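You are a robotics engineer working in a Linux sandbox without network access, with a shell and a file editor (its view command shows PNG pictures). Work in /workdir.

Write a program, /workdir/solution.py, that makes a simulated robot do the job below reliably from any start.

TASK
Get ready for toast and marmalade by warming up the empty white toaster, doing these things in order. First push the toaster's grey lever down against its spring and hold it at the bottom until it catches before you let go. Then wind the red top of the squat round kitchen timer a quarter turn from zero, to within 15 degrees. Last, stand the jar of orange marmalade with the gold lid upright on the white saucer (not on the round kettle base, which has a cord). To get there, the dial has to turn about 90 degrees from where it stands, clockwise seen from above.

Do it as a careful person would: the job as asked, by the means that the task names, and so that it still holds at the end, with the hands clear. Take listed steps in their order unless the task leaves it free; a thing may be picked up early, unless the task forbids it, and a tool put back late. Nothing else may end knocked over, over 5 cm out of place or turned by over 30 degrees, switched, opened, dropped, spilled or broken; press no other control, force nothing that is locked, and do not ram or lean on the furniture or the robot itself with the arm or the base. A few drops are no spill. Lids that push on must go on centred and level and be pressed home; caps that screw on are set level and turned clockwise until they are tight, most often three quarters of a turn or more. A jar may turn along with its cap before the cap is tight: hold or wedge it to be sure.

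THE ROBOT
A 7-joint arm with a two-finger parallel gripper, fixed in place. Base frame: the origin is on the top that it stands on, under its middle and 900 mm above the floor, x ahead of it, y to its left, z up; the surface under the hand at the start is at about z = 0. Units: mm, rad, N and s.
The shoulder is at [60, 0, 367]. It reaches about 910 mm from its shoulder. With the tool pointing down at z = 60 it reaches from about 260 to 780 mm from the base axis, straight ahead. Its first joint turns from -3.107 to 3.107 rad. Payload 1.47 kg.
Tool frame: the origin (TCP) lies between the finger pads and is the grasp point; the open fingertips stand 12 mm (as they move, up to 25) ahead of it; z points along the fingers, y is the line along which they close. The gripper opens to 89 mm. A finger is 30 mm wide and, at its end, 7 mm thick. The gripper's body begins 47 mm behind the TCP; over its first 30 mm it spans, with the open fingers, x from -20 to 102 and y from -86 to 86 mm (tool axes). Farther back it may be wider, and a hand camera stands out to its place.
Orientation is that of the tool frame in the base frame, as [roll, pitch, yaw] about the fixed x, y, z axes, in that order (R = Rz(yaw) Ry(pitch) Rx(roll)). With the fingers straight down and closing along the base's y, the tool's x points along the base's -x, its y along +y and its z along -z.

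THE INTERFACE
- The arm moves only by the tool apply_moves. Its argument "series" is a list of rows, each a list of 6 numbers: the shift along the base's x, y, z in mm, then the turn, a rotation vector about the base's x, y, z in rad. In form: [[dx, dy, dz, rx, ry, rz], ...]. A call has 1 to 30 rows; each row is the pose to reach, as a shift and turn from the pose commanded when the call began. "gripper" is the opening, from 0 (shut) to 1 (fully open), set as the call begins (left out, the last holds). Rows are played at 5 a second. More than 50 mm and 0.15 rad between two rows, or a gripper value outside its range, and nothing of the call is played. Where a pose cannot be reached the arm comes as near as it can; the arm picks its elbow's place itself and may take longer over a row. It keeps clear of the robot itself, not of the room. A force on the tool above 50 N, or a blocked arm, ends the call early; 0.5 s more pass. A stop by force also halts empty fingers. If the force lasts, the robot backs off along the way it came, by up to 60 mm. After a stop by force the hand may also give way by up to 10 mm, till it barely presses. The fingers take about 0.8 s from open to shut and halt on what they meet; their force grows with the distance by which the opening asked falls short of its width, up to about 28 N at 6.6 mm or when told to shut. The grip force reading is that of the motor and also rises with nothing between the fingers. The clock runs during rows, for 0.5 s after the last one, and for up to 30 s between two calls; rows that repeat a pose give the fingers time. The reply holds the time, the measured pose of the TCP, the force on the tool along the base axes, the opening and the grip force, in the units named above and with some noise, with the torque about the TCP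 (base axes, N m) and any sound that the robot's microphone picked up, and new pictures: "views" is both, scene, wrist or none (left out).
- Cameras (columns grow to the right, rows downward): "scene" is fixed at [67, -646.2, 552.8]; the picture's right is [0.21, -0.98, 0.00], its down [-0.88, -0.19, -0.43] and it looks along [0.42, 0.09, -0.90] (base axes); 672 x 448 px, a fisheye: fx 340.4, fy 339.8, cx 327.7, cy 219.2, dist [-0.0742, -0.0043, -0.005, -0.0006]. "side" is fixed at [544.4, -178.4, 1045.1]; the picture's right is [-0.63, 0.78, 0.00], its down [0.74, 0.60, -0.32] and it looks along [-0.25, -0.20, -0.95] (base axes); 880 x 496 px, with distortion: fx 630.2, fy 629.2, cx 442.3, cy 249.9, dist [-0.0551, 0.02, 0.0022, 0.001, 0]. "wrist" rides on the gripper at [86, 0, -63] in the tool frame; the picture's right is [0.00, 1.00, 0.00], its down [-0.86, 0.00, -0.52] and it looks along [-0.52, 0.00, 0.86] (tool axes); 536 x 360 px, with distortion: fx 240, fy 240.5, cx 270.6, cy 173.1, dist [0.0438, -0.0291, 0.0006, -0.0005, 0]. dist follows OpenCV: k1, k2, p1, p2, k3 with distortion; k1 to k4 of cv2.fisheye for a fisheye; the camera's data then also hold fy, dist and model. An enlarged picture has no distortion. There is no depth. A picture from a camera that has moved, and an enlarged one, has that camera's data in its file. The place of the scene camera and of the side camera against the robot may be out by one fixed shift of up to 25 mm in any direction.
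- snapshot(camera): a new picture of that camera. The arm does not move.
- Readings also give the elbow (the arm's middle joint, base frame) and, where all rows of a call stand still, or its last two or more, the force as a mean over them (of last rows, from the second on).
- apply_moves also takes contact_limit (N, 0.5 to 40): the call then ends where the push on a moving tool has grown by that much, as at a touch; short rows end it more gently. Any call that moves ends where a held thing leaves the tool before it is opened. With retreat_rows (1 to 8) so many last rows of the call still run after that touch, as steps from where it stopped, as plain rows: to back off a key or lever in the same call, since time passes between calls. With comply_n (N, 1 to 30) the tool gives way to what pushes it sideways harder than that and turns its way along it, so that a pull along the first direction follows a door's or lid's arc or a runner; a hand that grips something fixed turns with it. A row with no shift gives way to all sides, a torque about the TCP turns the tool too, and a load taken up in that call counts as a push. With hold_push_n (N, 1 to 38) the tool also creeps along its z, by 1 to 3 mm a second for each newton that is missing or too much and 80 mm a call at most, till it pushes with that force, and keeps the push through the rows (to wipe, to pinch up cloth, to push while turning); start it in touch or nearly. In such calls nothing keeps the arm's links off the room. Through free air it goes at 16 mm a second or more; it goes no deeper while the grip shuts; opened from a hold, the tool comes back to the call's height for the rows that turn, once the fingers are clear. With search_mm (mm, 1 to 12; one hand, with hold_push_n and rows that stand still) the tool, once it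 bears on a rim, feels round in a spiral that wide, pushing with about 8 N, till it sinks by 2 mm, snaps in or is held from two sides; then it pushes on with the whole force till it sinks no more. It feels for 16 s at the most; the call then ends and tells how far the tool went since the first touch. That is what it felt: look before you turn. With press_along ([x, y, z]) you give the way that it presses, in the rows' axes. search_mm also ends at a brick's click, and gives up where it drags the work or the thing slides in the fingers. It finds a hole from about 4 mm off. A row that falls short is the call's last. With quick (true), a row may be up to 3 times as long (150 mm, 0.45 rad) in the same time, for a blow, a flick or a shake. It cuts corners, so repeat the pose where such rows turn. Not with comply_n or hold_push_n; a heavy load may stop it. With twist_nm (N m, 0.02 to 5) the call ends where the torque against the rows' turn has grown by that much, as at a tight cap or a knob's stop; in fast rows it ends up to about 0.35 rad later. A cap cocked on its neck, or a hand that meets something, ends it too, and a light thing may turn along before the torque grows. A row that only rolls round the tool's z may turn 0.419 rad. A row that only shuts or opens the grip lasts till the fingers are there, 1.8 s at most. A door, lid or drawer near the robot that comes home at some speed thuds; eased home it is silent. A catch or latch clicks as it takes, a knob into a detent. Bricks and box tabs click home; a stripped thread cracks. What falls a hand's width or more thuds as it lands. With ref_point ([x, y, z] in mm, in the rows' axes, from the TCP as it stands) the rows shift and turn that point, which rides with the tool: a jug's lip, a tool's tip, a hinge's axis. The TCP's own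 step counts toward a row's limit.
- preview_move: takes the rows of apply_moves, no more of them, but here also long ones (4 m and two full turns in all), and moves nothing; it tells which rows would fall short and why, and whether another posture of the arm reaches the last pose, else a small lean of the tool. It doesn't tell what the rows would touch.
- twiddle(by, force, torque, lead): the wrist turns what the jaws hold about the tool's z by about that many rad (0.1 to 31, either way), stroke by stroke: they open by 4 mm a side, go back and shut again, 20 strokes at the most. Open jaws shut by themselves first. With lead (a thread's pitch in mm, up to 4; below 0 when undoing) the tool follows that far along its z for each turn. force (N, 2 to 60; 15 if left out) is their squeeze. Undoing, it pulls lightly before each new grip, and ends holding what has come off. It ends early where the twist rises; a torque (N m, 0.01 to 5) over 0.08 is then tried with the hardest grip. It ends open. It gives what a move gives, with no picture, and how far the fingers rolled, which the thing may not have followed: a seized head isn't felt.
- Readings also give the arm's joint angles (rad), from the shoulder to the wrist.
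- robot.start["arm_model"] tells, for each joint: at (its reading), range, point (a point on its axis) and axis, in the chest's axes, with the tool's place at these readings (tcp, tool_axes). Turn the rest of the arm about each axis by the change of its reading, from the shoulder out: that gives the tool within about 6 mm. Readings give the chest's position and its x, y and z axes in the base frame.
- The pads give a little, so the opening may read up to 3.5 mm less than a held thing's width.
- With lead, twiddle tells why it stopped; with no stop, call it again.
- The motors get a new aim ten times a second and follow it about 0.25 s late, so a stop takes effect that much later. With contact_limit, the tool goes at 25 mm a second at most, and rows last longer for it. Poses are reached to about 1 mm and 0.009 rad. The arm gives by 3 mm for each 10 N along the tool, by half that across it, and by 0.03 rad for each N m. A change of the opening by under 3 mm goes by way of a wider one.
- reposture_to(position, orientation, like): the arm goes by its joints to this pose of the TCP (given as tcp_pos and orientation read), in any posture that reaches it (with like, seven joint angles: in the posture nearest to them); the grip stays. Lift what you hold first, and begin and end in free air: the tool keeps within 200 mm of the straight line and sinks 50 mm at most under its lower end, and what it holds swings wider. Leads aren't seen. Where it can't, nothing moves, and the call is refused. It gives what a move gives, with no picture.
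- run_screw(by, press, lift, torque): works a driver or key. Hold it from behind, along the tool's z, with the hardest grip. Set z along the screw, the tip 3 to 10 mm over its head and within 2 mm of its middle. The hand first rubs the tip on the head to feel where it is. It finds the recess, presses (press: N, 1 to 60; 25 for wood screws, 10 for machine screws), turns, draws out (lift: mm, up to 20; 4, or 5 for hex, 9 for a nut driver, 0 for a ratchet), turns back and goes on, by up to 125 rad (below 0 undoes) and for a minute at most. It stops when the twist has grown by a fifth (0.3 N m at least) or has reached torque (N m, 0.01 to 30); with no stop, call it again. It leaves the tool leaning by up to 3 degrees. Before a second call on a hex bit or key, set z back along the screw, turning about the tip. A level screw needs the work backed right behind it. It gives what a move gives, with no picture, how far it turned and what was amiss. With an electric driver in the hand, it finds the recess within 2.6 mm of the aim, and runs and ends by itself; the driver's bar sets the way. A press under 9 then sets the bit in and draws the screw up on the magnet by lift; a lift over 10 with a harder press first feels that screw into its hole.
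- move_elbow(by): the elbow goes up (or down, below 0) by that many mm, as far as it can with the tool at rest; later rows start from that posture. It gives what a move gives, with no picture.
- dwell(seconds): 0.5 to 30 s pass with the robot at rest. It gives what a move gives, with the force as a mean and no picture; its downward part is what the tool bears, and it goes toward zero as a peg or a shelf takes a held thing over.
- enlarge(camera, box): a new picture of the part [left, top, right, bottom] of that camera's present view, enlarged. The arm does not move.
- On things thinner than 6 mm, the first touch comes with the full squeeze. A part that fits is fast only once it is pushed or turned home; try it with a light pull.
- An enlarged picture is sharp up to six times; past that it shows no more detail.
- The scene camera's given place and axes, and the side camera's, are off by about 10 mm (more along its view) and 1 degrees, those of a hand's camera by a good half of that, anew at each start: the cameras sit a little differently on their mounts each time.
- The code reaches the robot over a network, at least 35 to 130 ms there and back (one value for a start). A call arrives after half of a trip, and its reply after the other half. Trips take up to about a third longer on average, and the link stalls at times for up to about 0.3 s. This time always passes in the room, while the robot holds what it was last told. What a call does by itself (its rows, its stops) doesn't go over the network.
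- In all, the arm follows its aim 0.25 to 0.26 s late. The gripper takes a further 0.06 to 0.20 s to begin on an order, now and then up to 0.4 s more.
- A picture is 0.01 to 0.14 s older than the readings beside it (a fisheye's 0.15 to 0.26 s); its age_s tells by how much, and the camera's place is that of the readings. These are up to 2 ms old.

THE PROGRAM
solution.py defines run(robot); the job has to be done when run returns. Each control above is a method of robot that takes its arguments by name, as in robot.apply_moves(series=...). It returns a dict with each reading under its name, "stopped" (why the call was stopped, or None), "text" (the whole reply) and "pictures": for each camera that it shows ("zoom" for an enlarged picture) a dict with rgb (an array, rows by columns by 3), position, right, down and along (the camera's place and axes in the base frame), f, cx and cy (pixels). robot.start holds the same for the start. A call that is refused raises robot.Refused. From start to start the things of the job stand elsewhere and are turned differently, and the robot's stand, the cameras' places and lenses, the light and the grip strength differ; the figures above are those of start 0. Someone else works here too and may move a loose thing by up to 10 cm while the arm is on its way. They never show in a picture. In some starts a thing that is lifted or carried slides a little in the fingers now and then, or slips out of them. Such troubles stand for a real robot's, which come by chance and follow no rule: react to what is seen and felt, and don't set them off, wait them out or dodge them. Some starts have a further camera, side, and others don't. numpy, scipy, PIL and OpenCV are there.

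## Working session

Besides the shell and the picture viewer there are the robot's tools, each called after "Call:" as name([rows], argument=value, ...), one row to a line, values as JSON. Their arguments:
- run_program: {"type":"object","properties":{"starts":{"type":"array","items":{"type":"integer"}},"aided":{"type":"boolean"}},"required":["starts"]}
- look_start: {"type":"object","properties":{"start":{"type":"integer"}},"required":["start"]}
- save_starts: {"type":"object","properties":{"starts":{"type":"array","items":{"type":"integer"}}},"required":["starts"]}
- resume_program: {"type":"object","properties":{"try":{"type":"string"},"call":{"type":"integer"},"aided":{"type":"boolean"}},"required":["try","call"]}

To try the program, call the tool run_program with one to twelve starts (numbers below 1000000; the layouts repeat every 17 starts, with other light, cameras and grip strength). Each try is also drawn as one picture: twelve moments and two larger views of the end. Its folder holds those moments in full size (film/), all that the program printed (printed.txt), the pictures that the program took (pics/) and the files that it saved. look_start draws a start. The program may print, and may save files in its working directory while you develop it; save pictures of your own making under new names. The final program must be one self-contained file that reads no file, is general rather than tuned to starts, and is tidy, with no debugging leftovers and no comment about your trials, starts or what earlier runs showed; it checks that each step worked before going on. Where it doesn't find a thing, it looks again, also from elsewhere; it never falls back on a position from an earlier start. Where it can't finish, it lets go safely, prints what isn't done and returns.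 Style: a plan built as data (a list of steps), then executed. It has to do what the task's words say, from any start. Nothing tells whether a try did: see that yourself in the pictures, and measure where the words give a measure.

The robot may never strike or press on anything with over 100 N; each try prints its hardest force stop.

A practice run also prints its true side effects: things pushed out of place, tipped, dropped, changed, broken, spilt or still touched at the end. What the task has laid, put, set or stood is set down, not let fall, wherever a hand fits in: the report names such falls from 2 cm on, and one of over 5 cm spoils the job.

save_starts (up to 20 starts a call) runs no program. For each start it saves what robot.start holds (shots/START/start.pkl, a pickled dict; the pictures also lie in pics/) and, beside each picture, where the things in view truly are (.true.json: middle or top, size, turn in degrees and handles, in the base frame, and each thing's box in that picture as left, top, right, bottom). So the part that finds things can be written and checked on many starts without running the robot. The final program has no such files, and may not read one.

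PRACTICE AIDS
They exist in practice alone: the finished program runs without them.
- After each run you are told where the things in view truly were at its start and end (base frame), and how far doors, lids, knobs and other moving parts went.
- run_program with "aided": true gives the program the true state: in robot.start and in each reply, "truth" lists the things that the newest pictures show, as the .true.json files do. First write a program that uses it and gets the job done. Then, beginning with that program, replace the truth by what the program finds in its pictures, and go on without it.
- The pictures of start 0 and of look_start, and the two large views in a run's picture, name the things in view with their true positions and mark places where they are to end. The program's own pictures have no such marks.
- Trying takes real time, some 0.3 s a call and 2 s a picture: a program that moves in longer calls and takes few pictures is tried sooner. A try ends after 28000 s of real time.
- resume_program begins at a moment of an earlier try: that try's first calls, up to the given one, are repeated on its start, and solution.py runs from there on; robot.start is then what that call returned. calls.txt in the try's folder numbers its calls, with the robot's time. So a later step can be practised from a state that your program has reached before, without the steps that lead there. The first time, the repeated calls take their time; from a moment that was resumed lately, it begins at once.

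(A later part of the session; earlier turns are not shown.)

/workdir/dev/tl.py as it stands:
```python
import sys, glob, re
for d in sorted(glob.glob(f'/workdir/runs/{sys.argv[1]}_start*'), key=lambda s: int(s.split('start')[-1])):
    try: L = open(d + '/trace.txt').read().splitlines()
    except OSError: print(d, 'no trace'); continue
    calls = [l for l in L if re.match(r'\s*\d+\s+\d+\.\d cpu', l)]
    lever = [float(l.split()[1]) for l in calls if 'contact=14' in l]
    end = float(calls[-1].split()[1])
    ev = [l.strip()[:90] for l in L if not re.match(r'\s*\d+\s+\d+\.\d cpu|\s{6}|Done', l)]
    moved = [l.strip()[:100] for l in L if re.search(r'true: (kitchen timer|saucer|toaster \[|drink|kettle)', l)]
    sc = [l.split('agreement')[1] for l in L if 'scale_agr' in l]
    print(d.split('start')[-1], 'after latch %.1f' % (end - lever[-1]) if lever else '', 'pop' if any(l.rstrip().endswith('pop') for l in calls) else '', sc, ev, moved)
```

```bash
cd /workdir; ls; ls dev; python3 dev/tl.py 011
```

```text
dev
pics
runs
shots
solution.py
start0
build.sh
ds.py
exp_time.py
explore1.py
explore2.py
explore3.py
final.py
geo.py
lib1.py
m.png
m1.png
m2.png
m3.png
m4.png
m5.png
mont.py
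mounts.py
old_final.py
p1_v1.bak
p1_vision.py
p2_arm.py
p2_v1.bak
p3_steps.py
p3_v1.bak
shim.py
sub.py
summ.py
t1.py
t10.py
t11.py
t12.py
t13.py
t14.py
t15.py
t16.py
t2.py
t3.py
t4.py
t5.py
t6.py
t7.py
t8.py
t9.py
tl.py
1037 after latch 32.7  [' (92, 0.88, 0.66)'] [] []
2058 after latch 30.7  [' (90, 0.88, 0.81)'] [] []
3061 after latch 31.0  [' (93, 0.92, 0.64)'] [] []
40123 after latch 30.4  [' (91, 0.87, 0.59)'] [] []
51234 after latch 30.9  [' (90, 0.96, 0.62)'] [] []
62345 after latch 30.9  [' (92, 0.87, 0.66)'] [] []
173456 after latch 28.9  [' (93, 0.86, 0.75)'] [] []
284567 after latch 30.4  [' (93, 0.96, 0.73)'] [] []
395678 after latch 37.7  [' (91, 0.91, 0.73)'] ['The jar has slid in the fingers; taking a new grip.'] []
506789 after latch 30.4  [' (87, 0.94, 0.79)'] [] []
717890 after latch 32.9  [' (92, 0.94, 0.7)'] [] []
928901 after latch 29.3  [' (93, 0.97, 0.74)'] [] []
```

```bash
cd /workdir/dev; cat build.sh; cat shim.py; cat p1_vision.py
```

```text
#!/bin/bash
# build.sh [debug]
cd /workdir/dev
cat p1_vision.py p2_arm.py p3_steps.py > final.py
if [ "$1" = debug ]; then cat final.py shim.py > ../solution.py; else cp final.py ../solution.py; fi
python3 -m py_compile ../solution.py && wc -l ../solution.py; rm -rf ../__pycache__


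# ---- development shim (not in the final program)
_run = run


def run(robot):
    import time, builtins
    trace = open('trace.txt', 'w')

    def print(*a):
        builtins.print(*a, file=trace, flush=True)

    def both(*a):
        builtins.print(*a) if not str(a[0]).startswith('Done') else None
        print(*a)
    globals()['print'] = both
    T = {t['name']: t for t in robot.start.get('truth', [])}
    state = dict(job=None, t=0.0, cpu=time.process_time(), n=0)
    keys = {'timer': 'dial', 'jar': 'orange marmalade jar', 'saucer': 'saucer', 'toaster': 'toaster lever'}

    def truth(o):
        for t in o.get('truth', []):
            old = T.get(t['name'])
            if old and t['name'] in ('kitchen timer', 'saucer', 'toaster', 'drink bottle', 'orange marmalade jar', 'kettle base'):
                if np.linalg.norm(np.array(old['centre']) - t['centre']) > 4 or abs(t.get('tilt', 0) - old.get('tilt', 0)) > 3:
                    print('      true:', t['name'], old['centre'], '->', t['centre'], 'yaw', old.get('yaw'), t.get('yaw'), 'tilt', t.get('tilt'))
            if old and t['name'] in ('dial', 'toaster lever') and abs(old['now'] - t['now']) > 5:
                print('      true:', t['name'], t['now'])
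            T[t['name']] = t

    class Proxy:
        start, Refused = robot.start, robot.Refused

        def __getattr__(self, name):
            def call(**k):
                cpu = time.process_time() - state['cpu']
                o = getattr(robot, name)(**k)
                state['n'] += 1
                if 'tcp_pos' in o:
                    n = len(k.get('series', []))
                    opts = ' '.join(f'{a[:7]}={b}' for a, b in k.items() if a in ('gripper', 'contact_limit', 'seconds'))
                    err = ''
                    if name == 'apply_moves':
                        err = 'err %.1f' % np.linalg.norm(np.array(state['p']) + k['series'][-1][:3] - o['tcp_pos'])
                    print(f"{state['n']:3d} {o['time_s']:5.1f} cpu{cpu:4.1f} {name[:5]}{n or ''} {opts}", np.round(o['tcp_pos']).astype(int).tolist(), err,
                          'F', np.round(o.get('mean force', o['wrist_force']), 1).tolist(), 'w', o['width'], np.round(o['joint angles'], 1).tolist(), o['stopped'] or '', o.get('heard', ''))
                    state['p'] = o['tcp_pos']
                truth(o)
                state['cpu'] = time.process_time() - (0 if 'tcp_pos' in o else cpu)
                return o
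            return call

    state['p'] = robot.start['tcp_pos']
    import os
    print('      cwd', os.getcwd(), list(robot.start['pictures']))
    track = Job.track

    def logged(self, view, name, **k):
        ok = track(self, view, name, **k)
        p, t = self.places[name], T.get(keys[name])
        e = ''
        if ok and t:
            c = np.array(t['handles'][0]) + 147.5 * direction(14.8) if name == 'toaster' else np.array(t['centre'])
            e = np.round((p - c)[:2], 1).tolist()
        print('      see', name, np.round(p, 1).tolist() if ok else 'MISSED', e)
        return ok
    Job.track = logged
    cal = Job.calibrate

    def calibrate(self):
        cal(self)
        print('      mount', np.round(self.arm.mount[:3], 1), np.round(np.degrees(self.arm.mount[3:]), 2), {k: np.round(v).tolist() for k, v in self.places.items()})
    Job.calibrate = calibrate
    for fn, show in (('find_jar_near', lambda r, a: None if r is None else np.round(r, 1).tolist()), ('slit_showing', lambda r, a: r), ('index_azimuth', lambda r, a: (r, round(float(a[0].max()), 2))),
                     ('scale_agreement', lambda r, a: (int(a[3][r.argmax()]), round(float(r.max()), 2), round(float(np.where(abs(a[3] - a[3][r.argmax()]) > 10, r, 0).max()), 2)))):
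        def wrap_fn(f, fn=fn, show=show):
            def g(*a):
                r = f(*a)
                print('      ' + fn, show(r, a))
                return r
            return g
        globals()[fn] = wrap_fn(globals()[fn])
    _run(Proxy())
"""Warm up the toaster, wind the kitchen timer a quarter turn, stand the marmalade on the saucer.

The toaster pops up by itself and the timer runs down, so everything is found and
measured first; the three actions then follow each other with short looks between.
Lengths are in mm and angles in degrees unless a name says otherwise.
"""
from collections import namedtuple
from itertools import combinations, product, takewhile

import cv2
import numpy as np
from scipy.optimize import least_squares
from scipy.spatial.transform import Rotation

UP = np.array([0.0, 0.0, 1.0])

# The robot. Places on the hand are in the tool frame; a box is its low and its high corner.
SHOULDER = np.array([60.0, 0.0, 367.0])
CAMERA, CAMERA_AIM = np.array([86.0, 0.0, -63.0]), np.array([-0.517, 0.0, 0.856])
WRIST = np.array([-76.0, 0.0, -247.0])
SHUT_FINGERTIP = np.array([0.0, 7.0, 24.5])
HAND_BOXES = [
    ((-15, 44, -15), (15, 60, 18)), ((-15, -60, -15), (15, -44, 18)),    # fingers
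    ((-18, 44, -47), (18, 80, -20)), ((-18, -80, -47), (18, -44, -20)),  # their links
    ((-20, -86, -77), (20, 86, -47)), ((20, -30, -95), (102, 30, -47)),  # body and camera
    ((-42, -42, -290), (42, 42, -95)), ((-120, -42, -290), (-42, 42, -205)),
]
MAX_ROLL = 160.0                # of the hand against the arm, either way
WRIST_RANGE = (205.0, 637.0)    # least distance from the first joint's axis, greatest from the shoulder

# The things. An outline is a list of (height, radius) rings; a bulk is an upright box
# with half its length and width given, grown all round by a radius.
Ring = namedtuple("Ring", "height radius")
Bulk = namedtuple("Bulk", "height radius length width", defaults=(0.0, 0.0))
BULK = {
    "toaster": Bulk(190.0, 25.0, 110.0, 53.0),
    "timer": Bulk(62.0, 31.0),
    "jar": Bulk(107.0, 36.0),
    "saucer": Bulk(20.0, 75.0),
    "kettle base": Bulk(23.0, 92.0),
    "bottle": Bulk(215.0, 45.0),
}
NEEDED = ("toaster", "timer", "jar", "saucer")
DIAL_OUTLINE = [(48.5, 31.2), (53.0, 30.4), (57.5, 27.2), (62.0, 21.5)]
LID_OUTLINE = [(95.0, 27.0), (102.0, 28.3), (107.0, 29.3)]
CAP_OUTLINE = [(182.0, 33.5), (195.0, 33.5), (206.0, 32.0)]
SAUCER_RIM, SAUCER_WELL = Ring(17.0, 72.0), Ring(5.0, 40.0)
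KETTLE_RADII = (76.0, 90.0)
SLOT_Z, SLOT_LENGTH, SLOT_WIDTH, SLOT_SPACING = 177.0, 137.0, 28.0, 60.0
LEVER_AHEAD, FACE_AHEAD = 152.0, 133.5      # from the middle of the bread slots
LEVER_TOP, LEVER_TRAVEL = 148.0, 58.0
SLIT_HEIGHTS = np.arange(102.0, 142.0)      # of the slit that the lever hides while it is up
INDEX_HEIGHTS = np.arange(24.0, 31.1, 1.0)  # of the red mark on the timer's body
SCALE_HEIGHTS = np.arange(36.0, 47.1, 0.5)  # of the printed band on its dial
EDGE_INSET = 1.4                            # pixels by which a colour patch ends short of its rim

# The job.
WIND, WIND_TOLERANCE = 93.0, 7.0            # a little over a quarter turn, as the timer runs down
TRAVEL_Z = 195.0
LEVER_HOLD_ROWS = 3
DIAL_GRIP_Z, DIAL_CLOSE_Z, DIAL_VIEW_Z = 60.0, 88.0, 175.0
DIAL_PRESS = 5.0                            # how much deeper the hand aims while it turns the dial
JAR_GRIP_Z, JAR_TILT = 72.0, 50.0
JAR_GRIP_SHORT = 7.0                        # of the jar's axis, which keeps the palm off the lid
CARRY_LOW, CARRY_HIGH = 15.0, 40.0          # the jar's foot over the bare counter, and over rims
STANDING_Z = 11.0                           # a foot that bears higher than this is on a rim
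NEAR_SAUCER, BESIDE_SAUCER = 173.0, 128.0   # from the saucer's middle: here it shows beyond the held jar
OVER_RIM = 72.0
LOOKOUTS = [                                # swing, distance from the shoulder, height, roll, tilt
    (0, 440, 400, 0, 31), (6, 520, 390, 0, 60), (-6, 430, 360, 75, 12), (0, 400, 360, -75, 12),
    (0, 420, 430, -155, 0), (-15, 520, 400, 0, 55), (0, 520, 400, 155, 0), (8, 340, 400, 0, 10),
]


class Trouble(Exception):
    """A try at a step went wrong; the message says how."""


def direction(angle):
    """The level unit vector at that azimuth (or one for each of many)."""
    a = np.radians(angle)
    return np.stack([np.cos(a), np.sin(a), np.zeros_like(a)], axis=-1)


def azimuth(vector):
    return float(np.degrees(np.arctan2(vector[1], vector[0])))


def wrap(angle):
    return (angle + 180.0) % 360.0 - 180.0


def at_height(point, z):
    return np.array([point[0], point[1], z], dtype=float)


def apart(a, b):
    """Distance seen from above."""
    return float(np.hypot(a[0] - b[0], a[1] - b[1]))


def bearing(point):
    """The azimuth of a point, seen from the arm's first joint."""
    return azimuth(point - SHOULDER)


# ---------------------------------------------------------------- cameras

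class View:
    """A picture with its camera; a mount correction (shift, turn in rad) may be put on it."""

    def __init__(self, picture, mount=np.zeros(6)):
        self.rgb = np.ascontiguousarray(picture["rgb"], dtype=np.uint8)
        self.f = float(picture["f"])
        self.matrix = np.array([[self.f, 0, picture["cx"]],
                                [0, picture.get("fy", self.f), picture["cy"]], [0, 0, 1.0]])
        self.dist = np.array(picture.get("dist", np.zeros(5)), dtype=float)
        self.fisheye = picture.get("model") == "fisheye"
        self.given_origin = np.array(picture["position"], dtype=float)
        axes = np.column_stack([picture["right"], picture["down"], picture["along"]])
        self.given_axes = Rotation.from_matrix(axes).as_matrix()
        self.remount(mount)

    def remount(self, mount):
        self.origin = self.given_origin + self.given_axes @ mount[:3]
        self.axes = self.given_axes @ Rotation.from_rotvec(mount[3:]).as_matrix()

    def own_rays(self, pixels):
        """Unit rays in the camera's own axes."""
        undistort = cv2.fisheye.undistortPoints if self.fisheye else cv2.undistortPoints
        flat = undistort(np.array(pixels, dtype=float).reshape(-1, 1, 2), self.matrix, self.dist)
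        rays = np.column_stack([flat.reshape(-1, 2), np.ones(len(flat))])
        return rays / np.linalg.norm(rays, axis=1, keepdims=True)

    def rays(self, pixels):
        return self.own_rays(pixels) @ self.axes.T

    def project(self, points):
        """Pixels of points, and which of them fall in the picture."""
        local = (np.asarray(points, dtype=float) - self.origin) @ self.axes
        depth = np.maximum(local[..., 2], 1e-3)
        x, y = local[..., 0] / depth, local[..., 1] / depth
        r2 = x * x + y * y
        k = self.dist
        if self.fisheye:
            r = np.sqrt(r2) + 1e-9
            t2 = np.arctan(r) ** 2
            gain = np.arctan(r) / r * (1 + t2 * (k[0] + t2 * (k[1] + t2 * (k[2] + t2 * k[3]))))
            x, y, valid = x * gain, y * gain, r2 < 9
        else:
            valid = r2 < 2.2
            r2 = np.minimum(r2, 2.2)
            gain = 1 + r2 * (k[0] + r2 * (k[1] + r2 * k[4]))
            x, y = (x * gain + 2 * k[2] * x * y + k[3] * (r2 + 2 * x * x),
                    y * gain + 2 * k[3] * x * y + k[2] * (r2 + 2 * y * y))
        pixels = np.stack([x, y], axis=-1) * np.diag(self.matrix)[:2] + self.matrix[:2, 2]
        size = np.array(self.rgb.shape[1::-1])
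        return pixels, valid & np.all((pixels >= 1) & (pixels <= size - 2), axis=-1)

    def sample(self, points):
        """Colours at a rows-by-columns array of points, and which of them are in the picture."""
        pixels, inside = self.project(points)
        pixels = np.where(inside[..., None], pixels, 0).astype(np.float32)
        colours = cv2.remap(self.rgb, pixels[..., 0], pixels[..., 1], cv2.INTER_LINEAR)
        return colours.astype(np.float32), inside

    def plan(self, centre, half, z, step):
        """The level plane at height z seen from above: its points, colours and visibility."""
        ticks = np.arange(-half, half + step / 2, step)
        x, y = np.meshgrid(centre[0] + ticks, centre[1] + ticks)
        points = np.stack([x, y, np.full_like(x, z)], axis=-1)
        return (points, *self.sample(points))


def calibrate_mount(views):
    """How the hand's camera really sits: the correction that makes rays to matched spots meet."""
    sift = cv2.SIFT_create(contrastThreshold=0.015)
    spots = []
    for view in views:
        keys, codes = sift.detectAndCompute(cv2.cvtColor(view.rgb, cv2.COLOR_RGB2GRAY), None)
        spots.append((view.own_rays([k.pt for k in keys]), codes) if len(keys) > 2 else None)
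    pairs = []
    for i, j in combinations(range(len(views)), 2):
        if spots[i] and spots[j] and np.linalg.norm(views[i].given_origin - views[j].given_origin) > 40:
            for best, second in cv2.BFMatcher().knnMatch(spots[i][1], spots[j][1], k=2):
                if best.distance < 0.75 * second.distance:
                    pairs.append((i, j, spots[i][0][best.queryIdx], spots[j][0][best.trainIdx]))
    if len(pairs) < 40:
        raise Trouble("the hand's pictures have too little in common to calibrate its camera")
    first, second, first_rays, second_rays = map(np.array, zip(*pairs))
    given_axes = np.array([view.given_axes for view in views])
    given_origins = np.array([view.given_origin for view in views])

    def misses(mount):
        """By how many pixels each pair of rays misses, and how far off they pass each other."""
        axes = given_axes @ Rotation.from_rotvec(mount[3:]).as_matrix()
        origins = given_origins + given_axes @ mount[:3]
        a = np.einsum("nij,nj->ni", axes[first], first_rays)
        b = np.einsum("nij,nj->ni", axes[second], second_rays)
        base = origins[second] - origins[first]
        across_a, across_b, normal = np.cross(base, a), np.cross(base, b), np.cross(a, b)
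        miss = views[0].f * np.sum(across_a * b, 1) / np.sqrt(np.sum(across_a ** 2 + across_b ** 2, 1))
        ranges = np.minimum(np.sum(across_a * normal, 1), np.sum(across_b * normal, 1))
        return miss, ranges / (np.sum(normal ** 2, 1) + 1e-12)

    mount, spread = np.zeros(6), np.array([6.0, 6.0, 6.0, 0.01, 0.01, 0.01])
    for gate, scale in ((20.0, 3.0), (4.0, 1.0), (2.0, 0.5)):
        miss, ranges = misses(mount)
        use = (np.abs(miss) < gate) & (ranges > 140) & (ranges < 3000)
        mount = least_squares(lambda m: np.append(misses(m)[0][use], 0.3 * m / spread), mount,
                              loss="cauchy", f_scale=scale, x_scale=spread).x
    return mount


# ---------------------------------------------------------------- finding things

def balanced(rgb):
    """The colour channels, scaled so that the counter and the like come out white."""
    rgb = cv2.GaussianBlur(rgb, (0, 0), 0.7).astype(np.float32)
    some = rgb[::4, ::4].reshape(-1, 3)
    pale = some[(some.min(1) > 0.62 * some.max(1)) & (some.max(1) < 250)]
    if len(pale) < 200:
        pale = some
    white = np.median(pale[pale.sum(1) >= np.median(pale.sum(1))], axis=0)
    return np.moveaxis(rgb / np.maximum(white, 1.0), -1, 0)


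def is_red(r, g, b):
    return (r > 1.6 * g) & (r > 0.16) & (g - b < 0.13 * (r - b))


def is_gold(r, g, b):
    return (b < 0.58 * g) & (r > 0.16) & (g - b > 0.5 * (r - b)) & (r > 0.98 * g)


def is_blue(r, g, b):
    return (b > 1.9 * r) & (b > 1.35 * g) & (b > 0.2)


COLOURED = {"timer": (is_red, DIAL_OUTLINE), "jar": (is_gold, LID_OUTLINE), "bottle": (is_blue, CAP_OUTLINE)}


def patch_edges(view, colour):
    """The edge pixels of each patch of that colour, less those on the picture's border."""
    mask = colour(*balanced(view.rgb)).astype(np.uint8)
    mask = cv2.morphologyEx(mask, cv2.MORPH_CLOSE, np.ones((3, 3), np.uint8))
    mask = cv2.morphologyEx(mask, cv2.MORPH_OPEN, np.ones((3, 3), np.uint8))
    size = np.array(mask.shape[::-1])
    for contour in cv2.findContours(mask, cv2.RETR_EXTERNAL, cv2.CHAIN_APPROX_NONE)[0]:
        edge = contour[:, 0, :].astype(float)
        edge = edge[np.all((edge > 1) & (edge < size - 2), axis=1)]
        if len(edge) >= 30 and cv2.contourArea(contour) > 100:
            yield edge[::len(edge) // 120 + 1], cv2.contourArea(contour)


def fit_outline(view, edge, outline, guess, free_height=False):
    """The foot of the upright round thing with that outline, and the share of its girth that fits."""
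    rays = view.rays(edge)
    rays[:, 2] = np.minimum(rays[:, 2], -0.05)
    heights, radii = np.array(outline).T

    def spokes(foot):
        reach = (heights[:, None] + (foot[2] if free_height else guess[2]) - view.origin[2]) / rays[:, 2]
        offsets = view.origin[:2] + reach[..., None] * rays[:, :2] - foot[:2]
        gaps = (np.linalg.norm(offsets, axis=-1) - radii[:, None]) * view.f / np.abs(reach)
        return gaps.min(axis=0) + EDGE_INSET, offsets[len(heights) // 2]

    foot = np.array(guess[:3 if free_height else 2], dtype=float)
    girth = view.f * radii.max() / np.linalg.norm(at_height(guess, guess[2] + heights[0]) - view.origin)
    for scale in (0.15 * girth, 1.0):
        foot = least_squares(lambda p: spokes(p)[0], foot, loss="cauchy", f_scale=scale, max_nfev=25).x
    gaps, offsets = spokes(foot)
    good = offsets[np.abs(gaps) < 1.5 + 0.03 * girth]
    sectors = np.unique(np.floor(np.degrees(np.arctan2(good[:, 1], good[:, 0])) / 15))
    return (foot if free_height else at_height(foot, guess[2])), len(sectors) / 24


def find_coloured(view, name, z=0.0):
    """Where things with the top of the timer, the jar or the bottle stand, if they stand at height z."""
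    colour, outline = COLOURED[name]
    height, radius = outline[len(outline) // 2]
    found = []
    for edge, area in patch_edges(view, colour):
        ray = view.rays([(edge.min(axis=0) + edge.max(axis=0)) / 2])[0]
        reach = (z + height - view.origin[2]) / min(ray[2], -1e-3)
        if ray[2] > -0.3 or not 0 < reach < 1600:
            continue
        if not 0.3 < area / (np.pi * (view.f * radius / reach) ** 2) < 3.5:
            continue
        foot, share = fit_outline(view, edge, outline, at_height(view.origin + reach * ray, z))
        if share >= 0.55:
            found.append(foot)
    return found


def find_jar_near(view, guess):
    """The foot of the jar that is near the guess, at whatever height it stands or hangs; None if not seen."""
    edges = sorted(patch_edges(view, is_gold), key=lambda patch: -patch[1])
    for edge, _ in edges[:2]:
        foot, share = fit_outline(view, edge, LID_OUTLINE, guess, free_height=True)
        if share >= 0.4 and apart(foot, guess) < 35 and abs(foot[2] - guess[2]) < 60:
            return foot
    return None


def ring_scores(grey, inside, radii):
    """For each radius (in cells), how well the edges round each cell follow a circle: 0 to 1."""
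    grey = cv2.GaussianBlur(np.log(grey + 10), (0, 0), 0.8)
    slope = cv2.Sobel(grey, cv2.CV_32F, 1, 0) + 1j * cv2.Sobel(grey, cv2.CV_32F, 0, 1)
    field = slope ** 2 / (np.abs(slope) ** 2 + 0.15 ** 2)
    field *= cv2.erode(inside.astype(np.uint8), np.ones((7, 7), np.uint8))
    for radius in radii:
        ticks = np.arange(-int(radius) - 3, int(radius) + 4)
        spoke = ticks[None, :] + 1j * ticks[:, None]
        weight = np.exp(-0.5 * ((np.abs(spoke) - radius) / 0.8) ** 2)
        kernel = weight / weight.sum() * np.exp(2j * np.angle(spoke))
        yield sum(cv2.filter2D(part(field).astype(np.float32), -1, part(kernel).astype(np.float32),
                               borderType=cv2.BORDER_CONSTANT) for part in (np.real, np.imag))


def fit_saucer_rim(view, guess):
    """The saucer's middle from where its white glaze ends, and the share of the rim that fits."""
    z, radius = SAUCER_RIM
    spokes = direction(np.arange(0.0, 360.0, 3.0))
    middle, share = np.array(guess[:2], dtype=float), 0.0
    for half in (7.0, 3.5):
        steps = np.arange(radius + 1 - half, radius + 1 + half, 0.5)
        colours, inside = view.sample(at_height(middle, z) + steps[None, :, None] * spokes[:, None, :])
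        blue = cv2.GaussianBlur(colours[..., 2], (5, 1), 1.0)
        fall = (blue[:, :-2] - blue[:, 2:]) / (blue[:, :-2] + 30)
        use = inside.all(axis=1) & (fall.max(axis=1) > 0.02) & (blue[:, 0] > 0.55 * np.percentile(blue[:, 0], 85))
        if use.sum() < 15:
            return at_height(middle, 0.0), 0.0
        first = np.argmax(fall > 0.6 * fall.max(axis=1, keepdims=True), axis=1)
        rim = (middle + steps[first + 1, None] * spokes[:, :2])[use]
        fit = least_squares(lambda p: np.append(np.linalg.norm(rim - p[:2], axis=1) - p[2], 2 * (p[2] - radius)),
                            [*middle, radius], loss="cauchy", f_scale=1.0, max_nfev=25)
        middle, share = fit.x[:2], np.sum(np.abs(fit.fun[:-1]) < 1.5) / len(spokes)
    return at_height(middle, 0.0), share


def find_disc(view, name, centre, half):
    """The saucers (a rim round a well) or the kettle bases (two rims round a flat) in that square."""
    step = 2.0
    points, colours, inside = view.plan(centre, half, SAUCER_RIM.height, step)
    grey = colours.mean(axis=-1)
    radii = [SAUCER_WELL.radius, *([SAUCER_RIM.radius] if name == "saucer" else KETTLE_RADII)]
    well, *rims = ring_scores(grey, inside, np.array(radii) / step)
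    if name == "saucer":
        score = rims[0] * (cv2.dilate(well, np.ones((7, 7), np.uint8)) > 0.33)
    else:
        score = np.min(rims, axis=0) * (cv2.dilate(well, np.ones((31, 31), np.uint8)) < 0.33)
    white = colours.min(axis=-1) * inside
    brim = cv2.circle(np.zeros((71, 71), np.float32), (35, 35), round(56 / step), 1.0, round(20 / step))
    pale = cv2.filter2D(white, -1, brim / brim.sum()) > 0.33 * np.percentile(white, 98)
    peaks = pale & (score > 0.4) & (score >= cv2.dilate(score, np.ones((41, 41), np.uint8)))
    found = [at_height(point, 0.0) for point in points[peaks][np.argsort(-score[peaks])][:3]]
    if name == "saucer":
        found = [middle for middle, share in (fit_saucer_rim(view, point) for point in found) if share >= 0.4]
    return found


def find_toasters(view, centre, half):
    """Pairs of dark bread slots in that square, as (x, y, azimuth from the lever's end to the far end)."""
    step = 1.5
    points, colours, inside = view.plan(centre, half, SLOT_Z, step)
    grey = np.where(inside, colours.mean(axis=-1), 0).astype(np.uint8)
    around = cv2.morphologyEx(grey, cv2.MORPH_CLOSE, np.ones((31, 31), np.uint8))
    for darkness in (0.5, 0.35, 0.2):
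        dark = ((grey < darkness * around) & (around > 30) & inside).astype(np.uint8)
        dark = cv2.morphologyEx(dark, cv2.MORPH_OPEN, np.ones((5, 5), np.uint8))
        count, labels, stats, _ = cv2.connectedComponentsWithStats(dark)
        slots = []
        for label in range(1, count):
            if 0.6 < stats[label, cv2.CC_STAT_AREA] * step ** 2 / (SLOT_LENGTH * SLOT_WIDTH) < 1.5:
                cells = points[labels == label][:, :2]
                spread, axes = np.linalg.eigh(np.cov(cells.T))
                width, length = np.sqrt(12 * spread)
                if abs(length - SLOT_LENGTH) < 12 and abs(width - SLOT_WIDTH) < 7:
                    slots.append((cells.mean(axis=0), axes[:, 1]))
        for (a, along_a), (b, along_b) in combinations(slots, 2):
            middle = (a + b) / 2
            along = along_a + along_b * np.sign(along_a @ along_b)
            along *= np.sign(along @ middle) / np.linalg.norm(along)
            if abs(along_a @ along_b) > 0.99 and abs(apart(a, b) - SLOT_SPACING) < 7 and abs((a - b) @ along) < 10:
                return [np.array([*middle, azimuth(along)])]
    return []


def find(view, name, centre, reach):
    """The places of that kind of thing that the picture shows within reach of the centre."""
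    if name in COLOURED:
        found = find_coloured(view, name)
    elif name == "toaster":
        found = find_toasters(view, centre, reach + 100)
    else:
        found = find_disc(view, name, centre, reach + 100)
    return [place for place in found if apart(place, centre) < reach and apart(place, SHOULDER) > 180]


def agreed(sightings):
    """The place on which most sightings agree; None unless at least two do."""
    groups = [[b for b in sightings if apart(a, b) < 50] for a in sightings]
    largest = max(groups, key=len, default=[])
    return np.median(largest, axis=0) if len(largest) >= 2 else None


def slit_showing(view, toaster):
    """How much shows of the dark slit above a lever that is down: 0 to 1."""
    face = at_height(toaster, 0.0) - FACE_AHEAD * direction(toaster[2])
    sideways = np.arange(-12.0, 12.1, 0.5)[None, :, None] * direction(toaster[2] + 90)
    colours, inside = view.sample(face + SLIT_HEIGHTS[:, None, None] * UP + sideways)
    grey = colours.mean(axis=-1)
    beside = np.minimum(grey[:, :8].max(axis=1), grey[:, -8:].max(axis=1))
    return float(np.mean(inside.all(axis=1) & (grey[:, 8:-8].min(axis=1) < 0.4 * beside)))


def unroll_timer(view, timer):
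    """The timer's side, a column for each degree of azimuth: the ink on its scale,
    how squarely each column is seen, and how much each looks like the red index mark."""
    angles = np.arange(360.0)
    heights = np.concatenate([INDEX_HEIGHTS, SCALE_HEIGHTS])
    ring = timer + BULK["timer"].radius * direction(angles)
    colours, inside = view.sample(ring[None, :, :] + heights[:, None, None] * UP)
    facing = np.clip(1 - np.abs(wrap(angles - azimuth(view.origin - timer))) / 58, 0, 1) * inside.all(axis=0)
    body, band = colours[:len(INDEX_HEIGHTS)], colours[len(INDEX_HEIGHTS):, :, 0]
    paper = cv2.morphologyEx(np.tile(band, 3), cv2.MORPH_CLOSE, np.ones((1, 21), np.uint8))[:, 360:720]
    redness = np.median((body[..., 0] - body[..., 1]) / (body[..., 0] + body[..., 1] + 10), axis=0)
    mark = (redness - np.maximum(np.roll(redness, 7), np.roll(redness, -7))) * (facing > 0.1)
    return 1 - band / np.maximum(paper, 1.0), facing, mark


def index_azimuth(mark):
    """Where the index mark is, or None if it doesn't show."""
    if mark.max() < 0.06:
        return None
    near = np.argmax(mark) + np.arange(-3, 4)
    return float(np.average(near, weights=np.maximum(mark[near % 360], 0)))


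def scale_agreement(reference, ink, facing, turns):
    """How well the ink that is seen agrees with the reference, turned clockwise by each of the turns."""
    seen = facing > 0.15
    shown = cv2.GaussianBlur(ink, (0, 0), 1.0)[:, seen].ravel()
    reference = cv2.GaussianBlur(np.tile(reference, 3), (0, 0), 1.0)[:, 360:720]
    return np.array([np.corrcoef(np.roll(reference, -turn, axis=1)[:, seen].ravel(), shown)[0, 1]
                     for turn in turns])
```

```bash
cd /workdir/dev; cat p2_arm.py
```

```text
# ---------------------------------------------------------------- the arm

class Pose(namedtuple("Pose", "position heading lean", defaults=(np.zeros(3),))):
    """The TCP, the azimuth of the tool's x, and the fingers' lean from straight down:
    a level vector as long as that angle, with its azimuth counted from the heading."""

    @property
    def axes(self):
        turn = Rotation.from_rotvec(np.radians(self.heading) * UP)
        tip = Rotation.from_rotvec(np.radians(np.cross(self.lean, UP)))
        return (turn * tip).as_matrix() * [1, -1, -1]

    @property
    def roll(self):
        """The heading against the arm's own, which the last joint makes up."""
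        return wrap(self.heading - bearing(self.position))

    def carries(self, points):
        """Where points that are given in the tool frame are."""
        return self.position + points @ self.axes.T

    def shifted(self, shift):
        return self._replace(position=self.position + shift)

    def at_least(self, z):
        return self.shifted(max(0.0, z - self.position[2]) * UP)

    def turned(self, angle):
        return self._replace(heading=self.heading + angle)

    def rolled_to(self, roll):
        return self.turned(roll - self.roll)

    def is_near(self, other, distance, angle):
        return (np.linalg.norm(other.position - self.position) < distance
                and np.hypot(self.turn_to(other), np.linalg.norm(other.lean - self.lean)) < angle)

    def turn_to(self, other):
        """The change of heading that keeps the last joint within its range."""
        return wrap(bearing(other.position) - bearing(self.position)) + other.roll - self.roll

    def line_to(self, other, parts):
        """The poses that lie those parts of the straight way to another."""
        turn = self.turn_to(other)
        return [Pose(self.position + part * (other.position - self.position), self.heading + part * turn,
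                     self.lean + part * (other.lean - self.lean)) for part in parts]


def box_points(low, high):
    return list(product(*(np.linspace(a, b, int((b - a) / 30) + 2) for a, b in zip(low, high))))


HAND = np.vstack([box_points(*box) for box in HAND_BOXES])


def way_through(*stops):
    """Poses close together along straight lines through the stops."""
    return [pose for a, b in zip(stops, stops[1:]) for pose in a.line_to(b, np.linspace(0, 1, 12)[1:])]


def out_of_reach(pose):
    """By how much the wrist would be too near the arm's foot or too far from its shoulder."""
    wrist = pose.carries(WRIST)
    return max(0.0, WRIST_RANGE[0] - apart(wrist, SHOULDER), np.linalg.norm(wrist - SHOULDER) - WRIST_RANGE[1])


class Arm:
    """The robot's controls in terms of poses, with its latest readings."""

    def __init__(self, robot):
        self.robot = robot
        self.mount = np.zeros(6)
        self.note(robot.start)

    def note(self, reply):
        """Keep the readings of a reply and tell why its call was stopped, if it was."""
        axes = Rotation.from_euler("xyz", reply["orientation"]).as_matrix()
        tilt, toward = np.arccos(np.clip(-axes[2, 2], -1, 1)), azimuth(axes[:, 2])
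        heading = azimuth(Rotation.from_rotvec(tilt * direction(toward + 90)).apply(axes[:, 0]))
        self.pose = Pose(np.array(reply["tcp_pos"], dtype=float), heading,
                         np.degrees(tilt) * direction(toward - heading))
        self.width = reply["width"]
        return reply["stopped"]

    def play(self, poses, **options):
        """Play the poses as rows, under half a turn to a call; tells why it stopped, if it did."""
        start = self.pose
        while poses:
            part = list(takewhile(lambda pose: abs(start.turn_to(pose)) < 165, poses[:30]))
            rows = [np.append(pose.position - start.position,
                              Rotation.from_matrix(pose.axes @ start.axes.T).as_rotvec()).tolist() for pose in part]
            stopped = self.note(self.robot.apply_moves(series=rows, **options))
            if stopped:
                return stopped
            start, poses = part[-1], poses[len(part):]
            if not self.pose.is_near(start, 10.0, 6.0):
                raise Trouble("the arm fell short of its aim")
        return None

    def move(self, *stops, step=45.0, roll_step=21.0, **options):
        """Go through the stops in straight lines, easing in at the last. A stop where the hand
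        already is gives a still row, which waits for the fingers if these were told to move."""
        poses = []
        for number, (start, stop) in enumerate(zip((self.pose, *stops), stops), 1):
            way, tip = np.linalg.norm(stop.position - start.position), np.linalg.norm(stop.lean - start.lean)
            only_rolls = way + tip < 1e-6 and np.linalg.norm(start.lean) < 2
            rows = max(way / step, np.hypot(start.turn_to(stop), tip) / (roll_step if only_rolls else 7.5))
            ease = [0.4] if number == len(stops) else []
            paces = [1.0] * max(1, int(np.ceil(rows - sum(ease)))) + ease
            poses += start.line_to(stop, np.cumsum(paces) / sum(paces))
        stopped = self.play(poses, **options)
        if stopped:
            raise Trouble(stopped)

    def feel(self, pose, force):
        """Go slowly toward a pose; True if something pushed back with that force on the way."""
        rows = int(np.linalg.norm(pose.position - self.pose.position) / 5) + 1
        return bool(self.play(self.pose.line_to(pose, np.arange(1, rows + 1) / rows), contact_limit=force))

    def swing_to(self, pose):
        """Go by the joints, through free air, to a pose with the elbow up and the last joint unwound."""
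        like = np.radians([bearing(pose.position), 0, 0, 115, 0, 69 - np.linalg.norm(pose.lean), -pose.roll])
        orientation = Rotation.from_matrix(pose.axes).as_euler("xyz")
        stopped = self.note(self.robot.reposture_to(
            position=pose.position.tolist(), orientation=orientation.tolist(), like=like.tolist()))
        if stopped:
            raise Trouble(stopped)

    def grip(self, opening):
        self.note(self.robot.apply_moves(series=[[0.0] * 6], gripper=opening))

    def look(self):
        return View(self.robot.snapshot(camera="wrist")["pictures"]["wrist"], self.mount)

    def zoom(self, view, point, radius):
        """An enlarged picture of what lies round a point of the present view."""
        half = view.f * radius / np.linalg.norm(point - view.origin) * np.array([1.5, 1.0])
        middle = np.clip(view.project(point)[0], half, view.rgb.shape[1::-1] - half)
        box = [int(edge) for edge in (*(middle - half), *(middle + half))]
        return View(self.robot.enlarge(camera="wrist", box=box)["pictures"]["zoom"], self.mount)


# ---------------------------------------------------------------- what is known, and kept up to date

class Job:
    """The arm and the latest knowledge of the things."""

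    def __init__(self, robot):
        self.arm = Arm(robot)
        self.start_views = [View(picture) for picture in robot.start["pictures"].values()]
        self.views = []         # the hand's pictures that calibrate its camera
        self.places = {}        # (x, y, 0) by name; the toaster's third number is its azimuth
        self.scale = None       # the ink round the dial at zero, counted from the index mark
        self.index = None       # the azimuth of the index mark
        self.wound = 0.0
        self.hang = None        # the held jar's foot in the tool frame

    def calibrate(self):
        self.arm.mount = calibrate_mount(self.views)

    def track(self, view, name, reach=135.0):
        """Take a thing's place from a picture; False if it doesn't show near where it was."""
        last = self.places[name]
        found = find(view, name, last, reach)
        if found:
            self.places[name] = min(found, key=lambda place: apart(place, last))
        return bool(found)

    def inspect(self, name):
        """Look at a thing from above, then from further off and from its sides; gives the view that shows it."""
        for distance, roll in ((340.0, 0.0), (450.0, 0.0), (400.0, 35.0), (400.0, -35.0)):
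            target = at_height(self.places[name], BULK[name].height)
            tilt = np.clip((apart(target, SHOULDER) - 300) / 8.5, 0, 62)
            pose = Pose(target, bearing(target) + roll, tilt * direction(-roll))
            self.travel(pose.shifted(-pose.axes @ (CAMERA + distance * CAMERA_AIM)))
            self.views.append(self.arm.look())
            if self.track(self.views[-1], name, reach=0.6 * distance):
                return self.views[-1]
        raise Trouble(f"the {name} is not to be seen")

    def crowding(self, poses, body=HAND, skip=()):
        """By how much the body, in any of the poses, comes nearer than a finger's width to a thing."""
        points = np.vstack([pose.carries(body) for pose in poses])
        nearest = 20.0
        for name, place in self.places.items():
            if name not in skip:
                bulk = BULK[name]
                local = (points - at_height(place, 0.0)) @ direction(np.array([place[2], place[2] + 90])).T
                beyond = np.maximum(np.abs(local) - [bulk.length, bulk.width], 0)
                gaps = np.maximum(np.linalg.norm(beyond, axis=1) - bulk.radius, points[:, 2] - bulk.height)
                nearest = min(nearest, gaps.min())
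        return 20.0 - nearest

    def travel(self, goal):
        """Take the empty hand to a pose in free air, over the top of the things if any is near the way."""
        arm = self.arm
        start, end = arm.pose.at_least(DIAL_VIEW_Z), goal
        if self.crowding(way_through(start, end)) > self.crowding([start, end]) + 3:
            top = max(BULK[name].height for name in self.places) + 75
            start, end = start.at_least(top), end.at_least(top)
        if start.position[2] > arm.pose.position[2] + 10:
            arm.move(start)
        arm.swing_to(end)
        if end.position[2] > goal.position[2] + 1:
            arm.move(goal)

    def unmoved(self, before, name, watch):
        """Look whether a thing, and those to watch, are still where they were; search for it if it is gone."""
        view = self.arm.look()
        for other in watch:
            self.track(view, other)
        if not self.track(view, name):
            self.inspect(name)
            return False
        return all(apart(before[each], self.places[each]) < 20 for each in (name, *watch))

    def approach(self, name, choose_poses, watch):
        """Come close to a thing with open fingers, looking at it from high up and again from there.
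        Gives the pose in which to take hold of it."""
        for _ in range(4):
            before = dict(self.places)
            close, grip = choose_poses(self)
            if not self.arm.pose.is_near(close.at_least(TRAVEL_Z), 45.0, 15.0):
                self.travel(close.at_least(TRAVEL_Z))
            if self.unmoved(before, name, watch):
                self.arm.move(close.shifted(self.places[name] - before[name]), gripper=1.0)
                if self.unmoved(before, name, watch):
                    return grip.shifted(self.places[name] - before[name])
        raise Trouble(f"the {name} is never where it was last seen")
```

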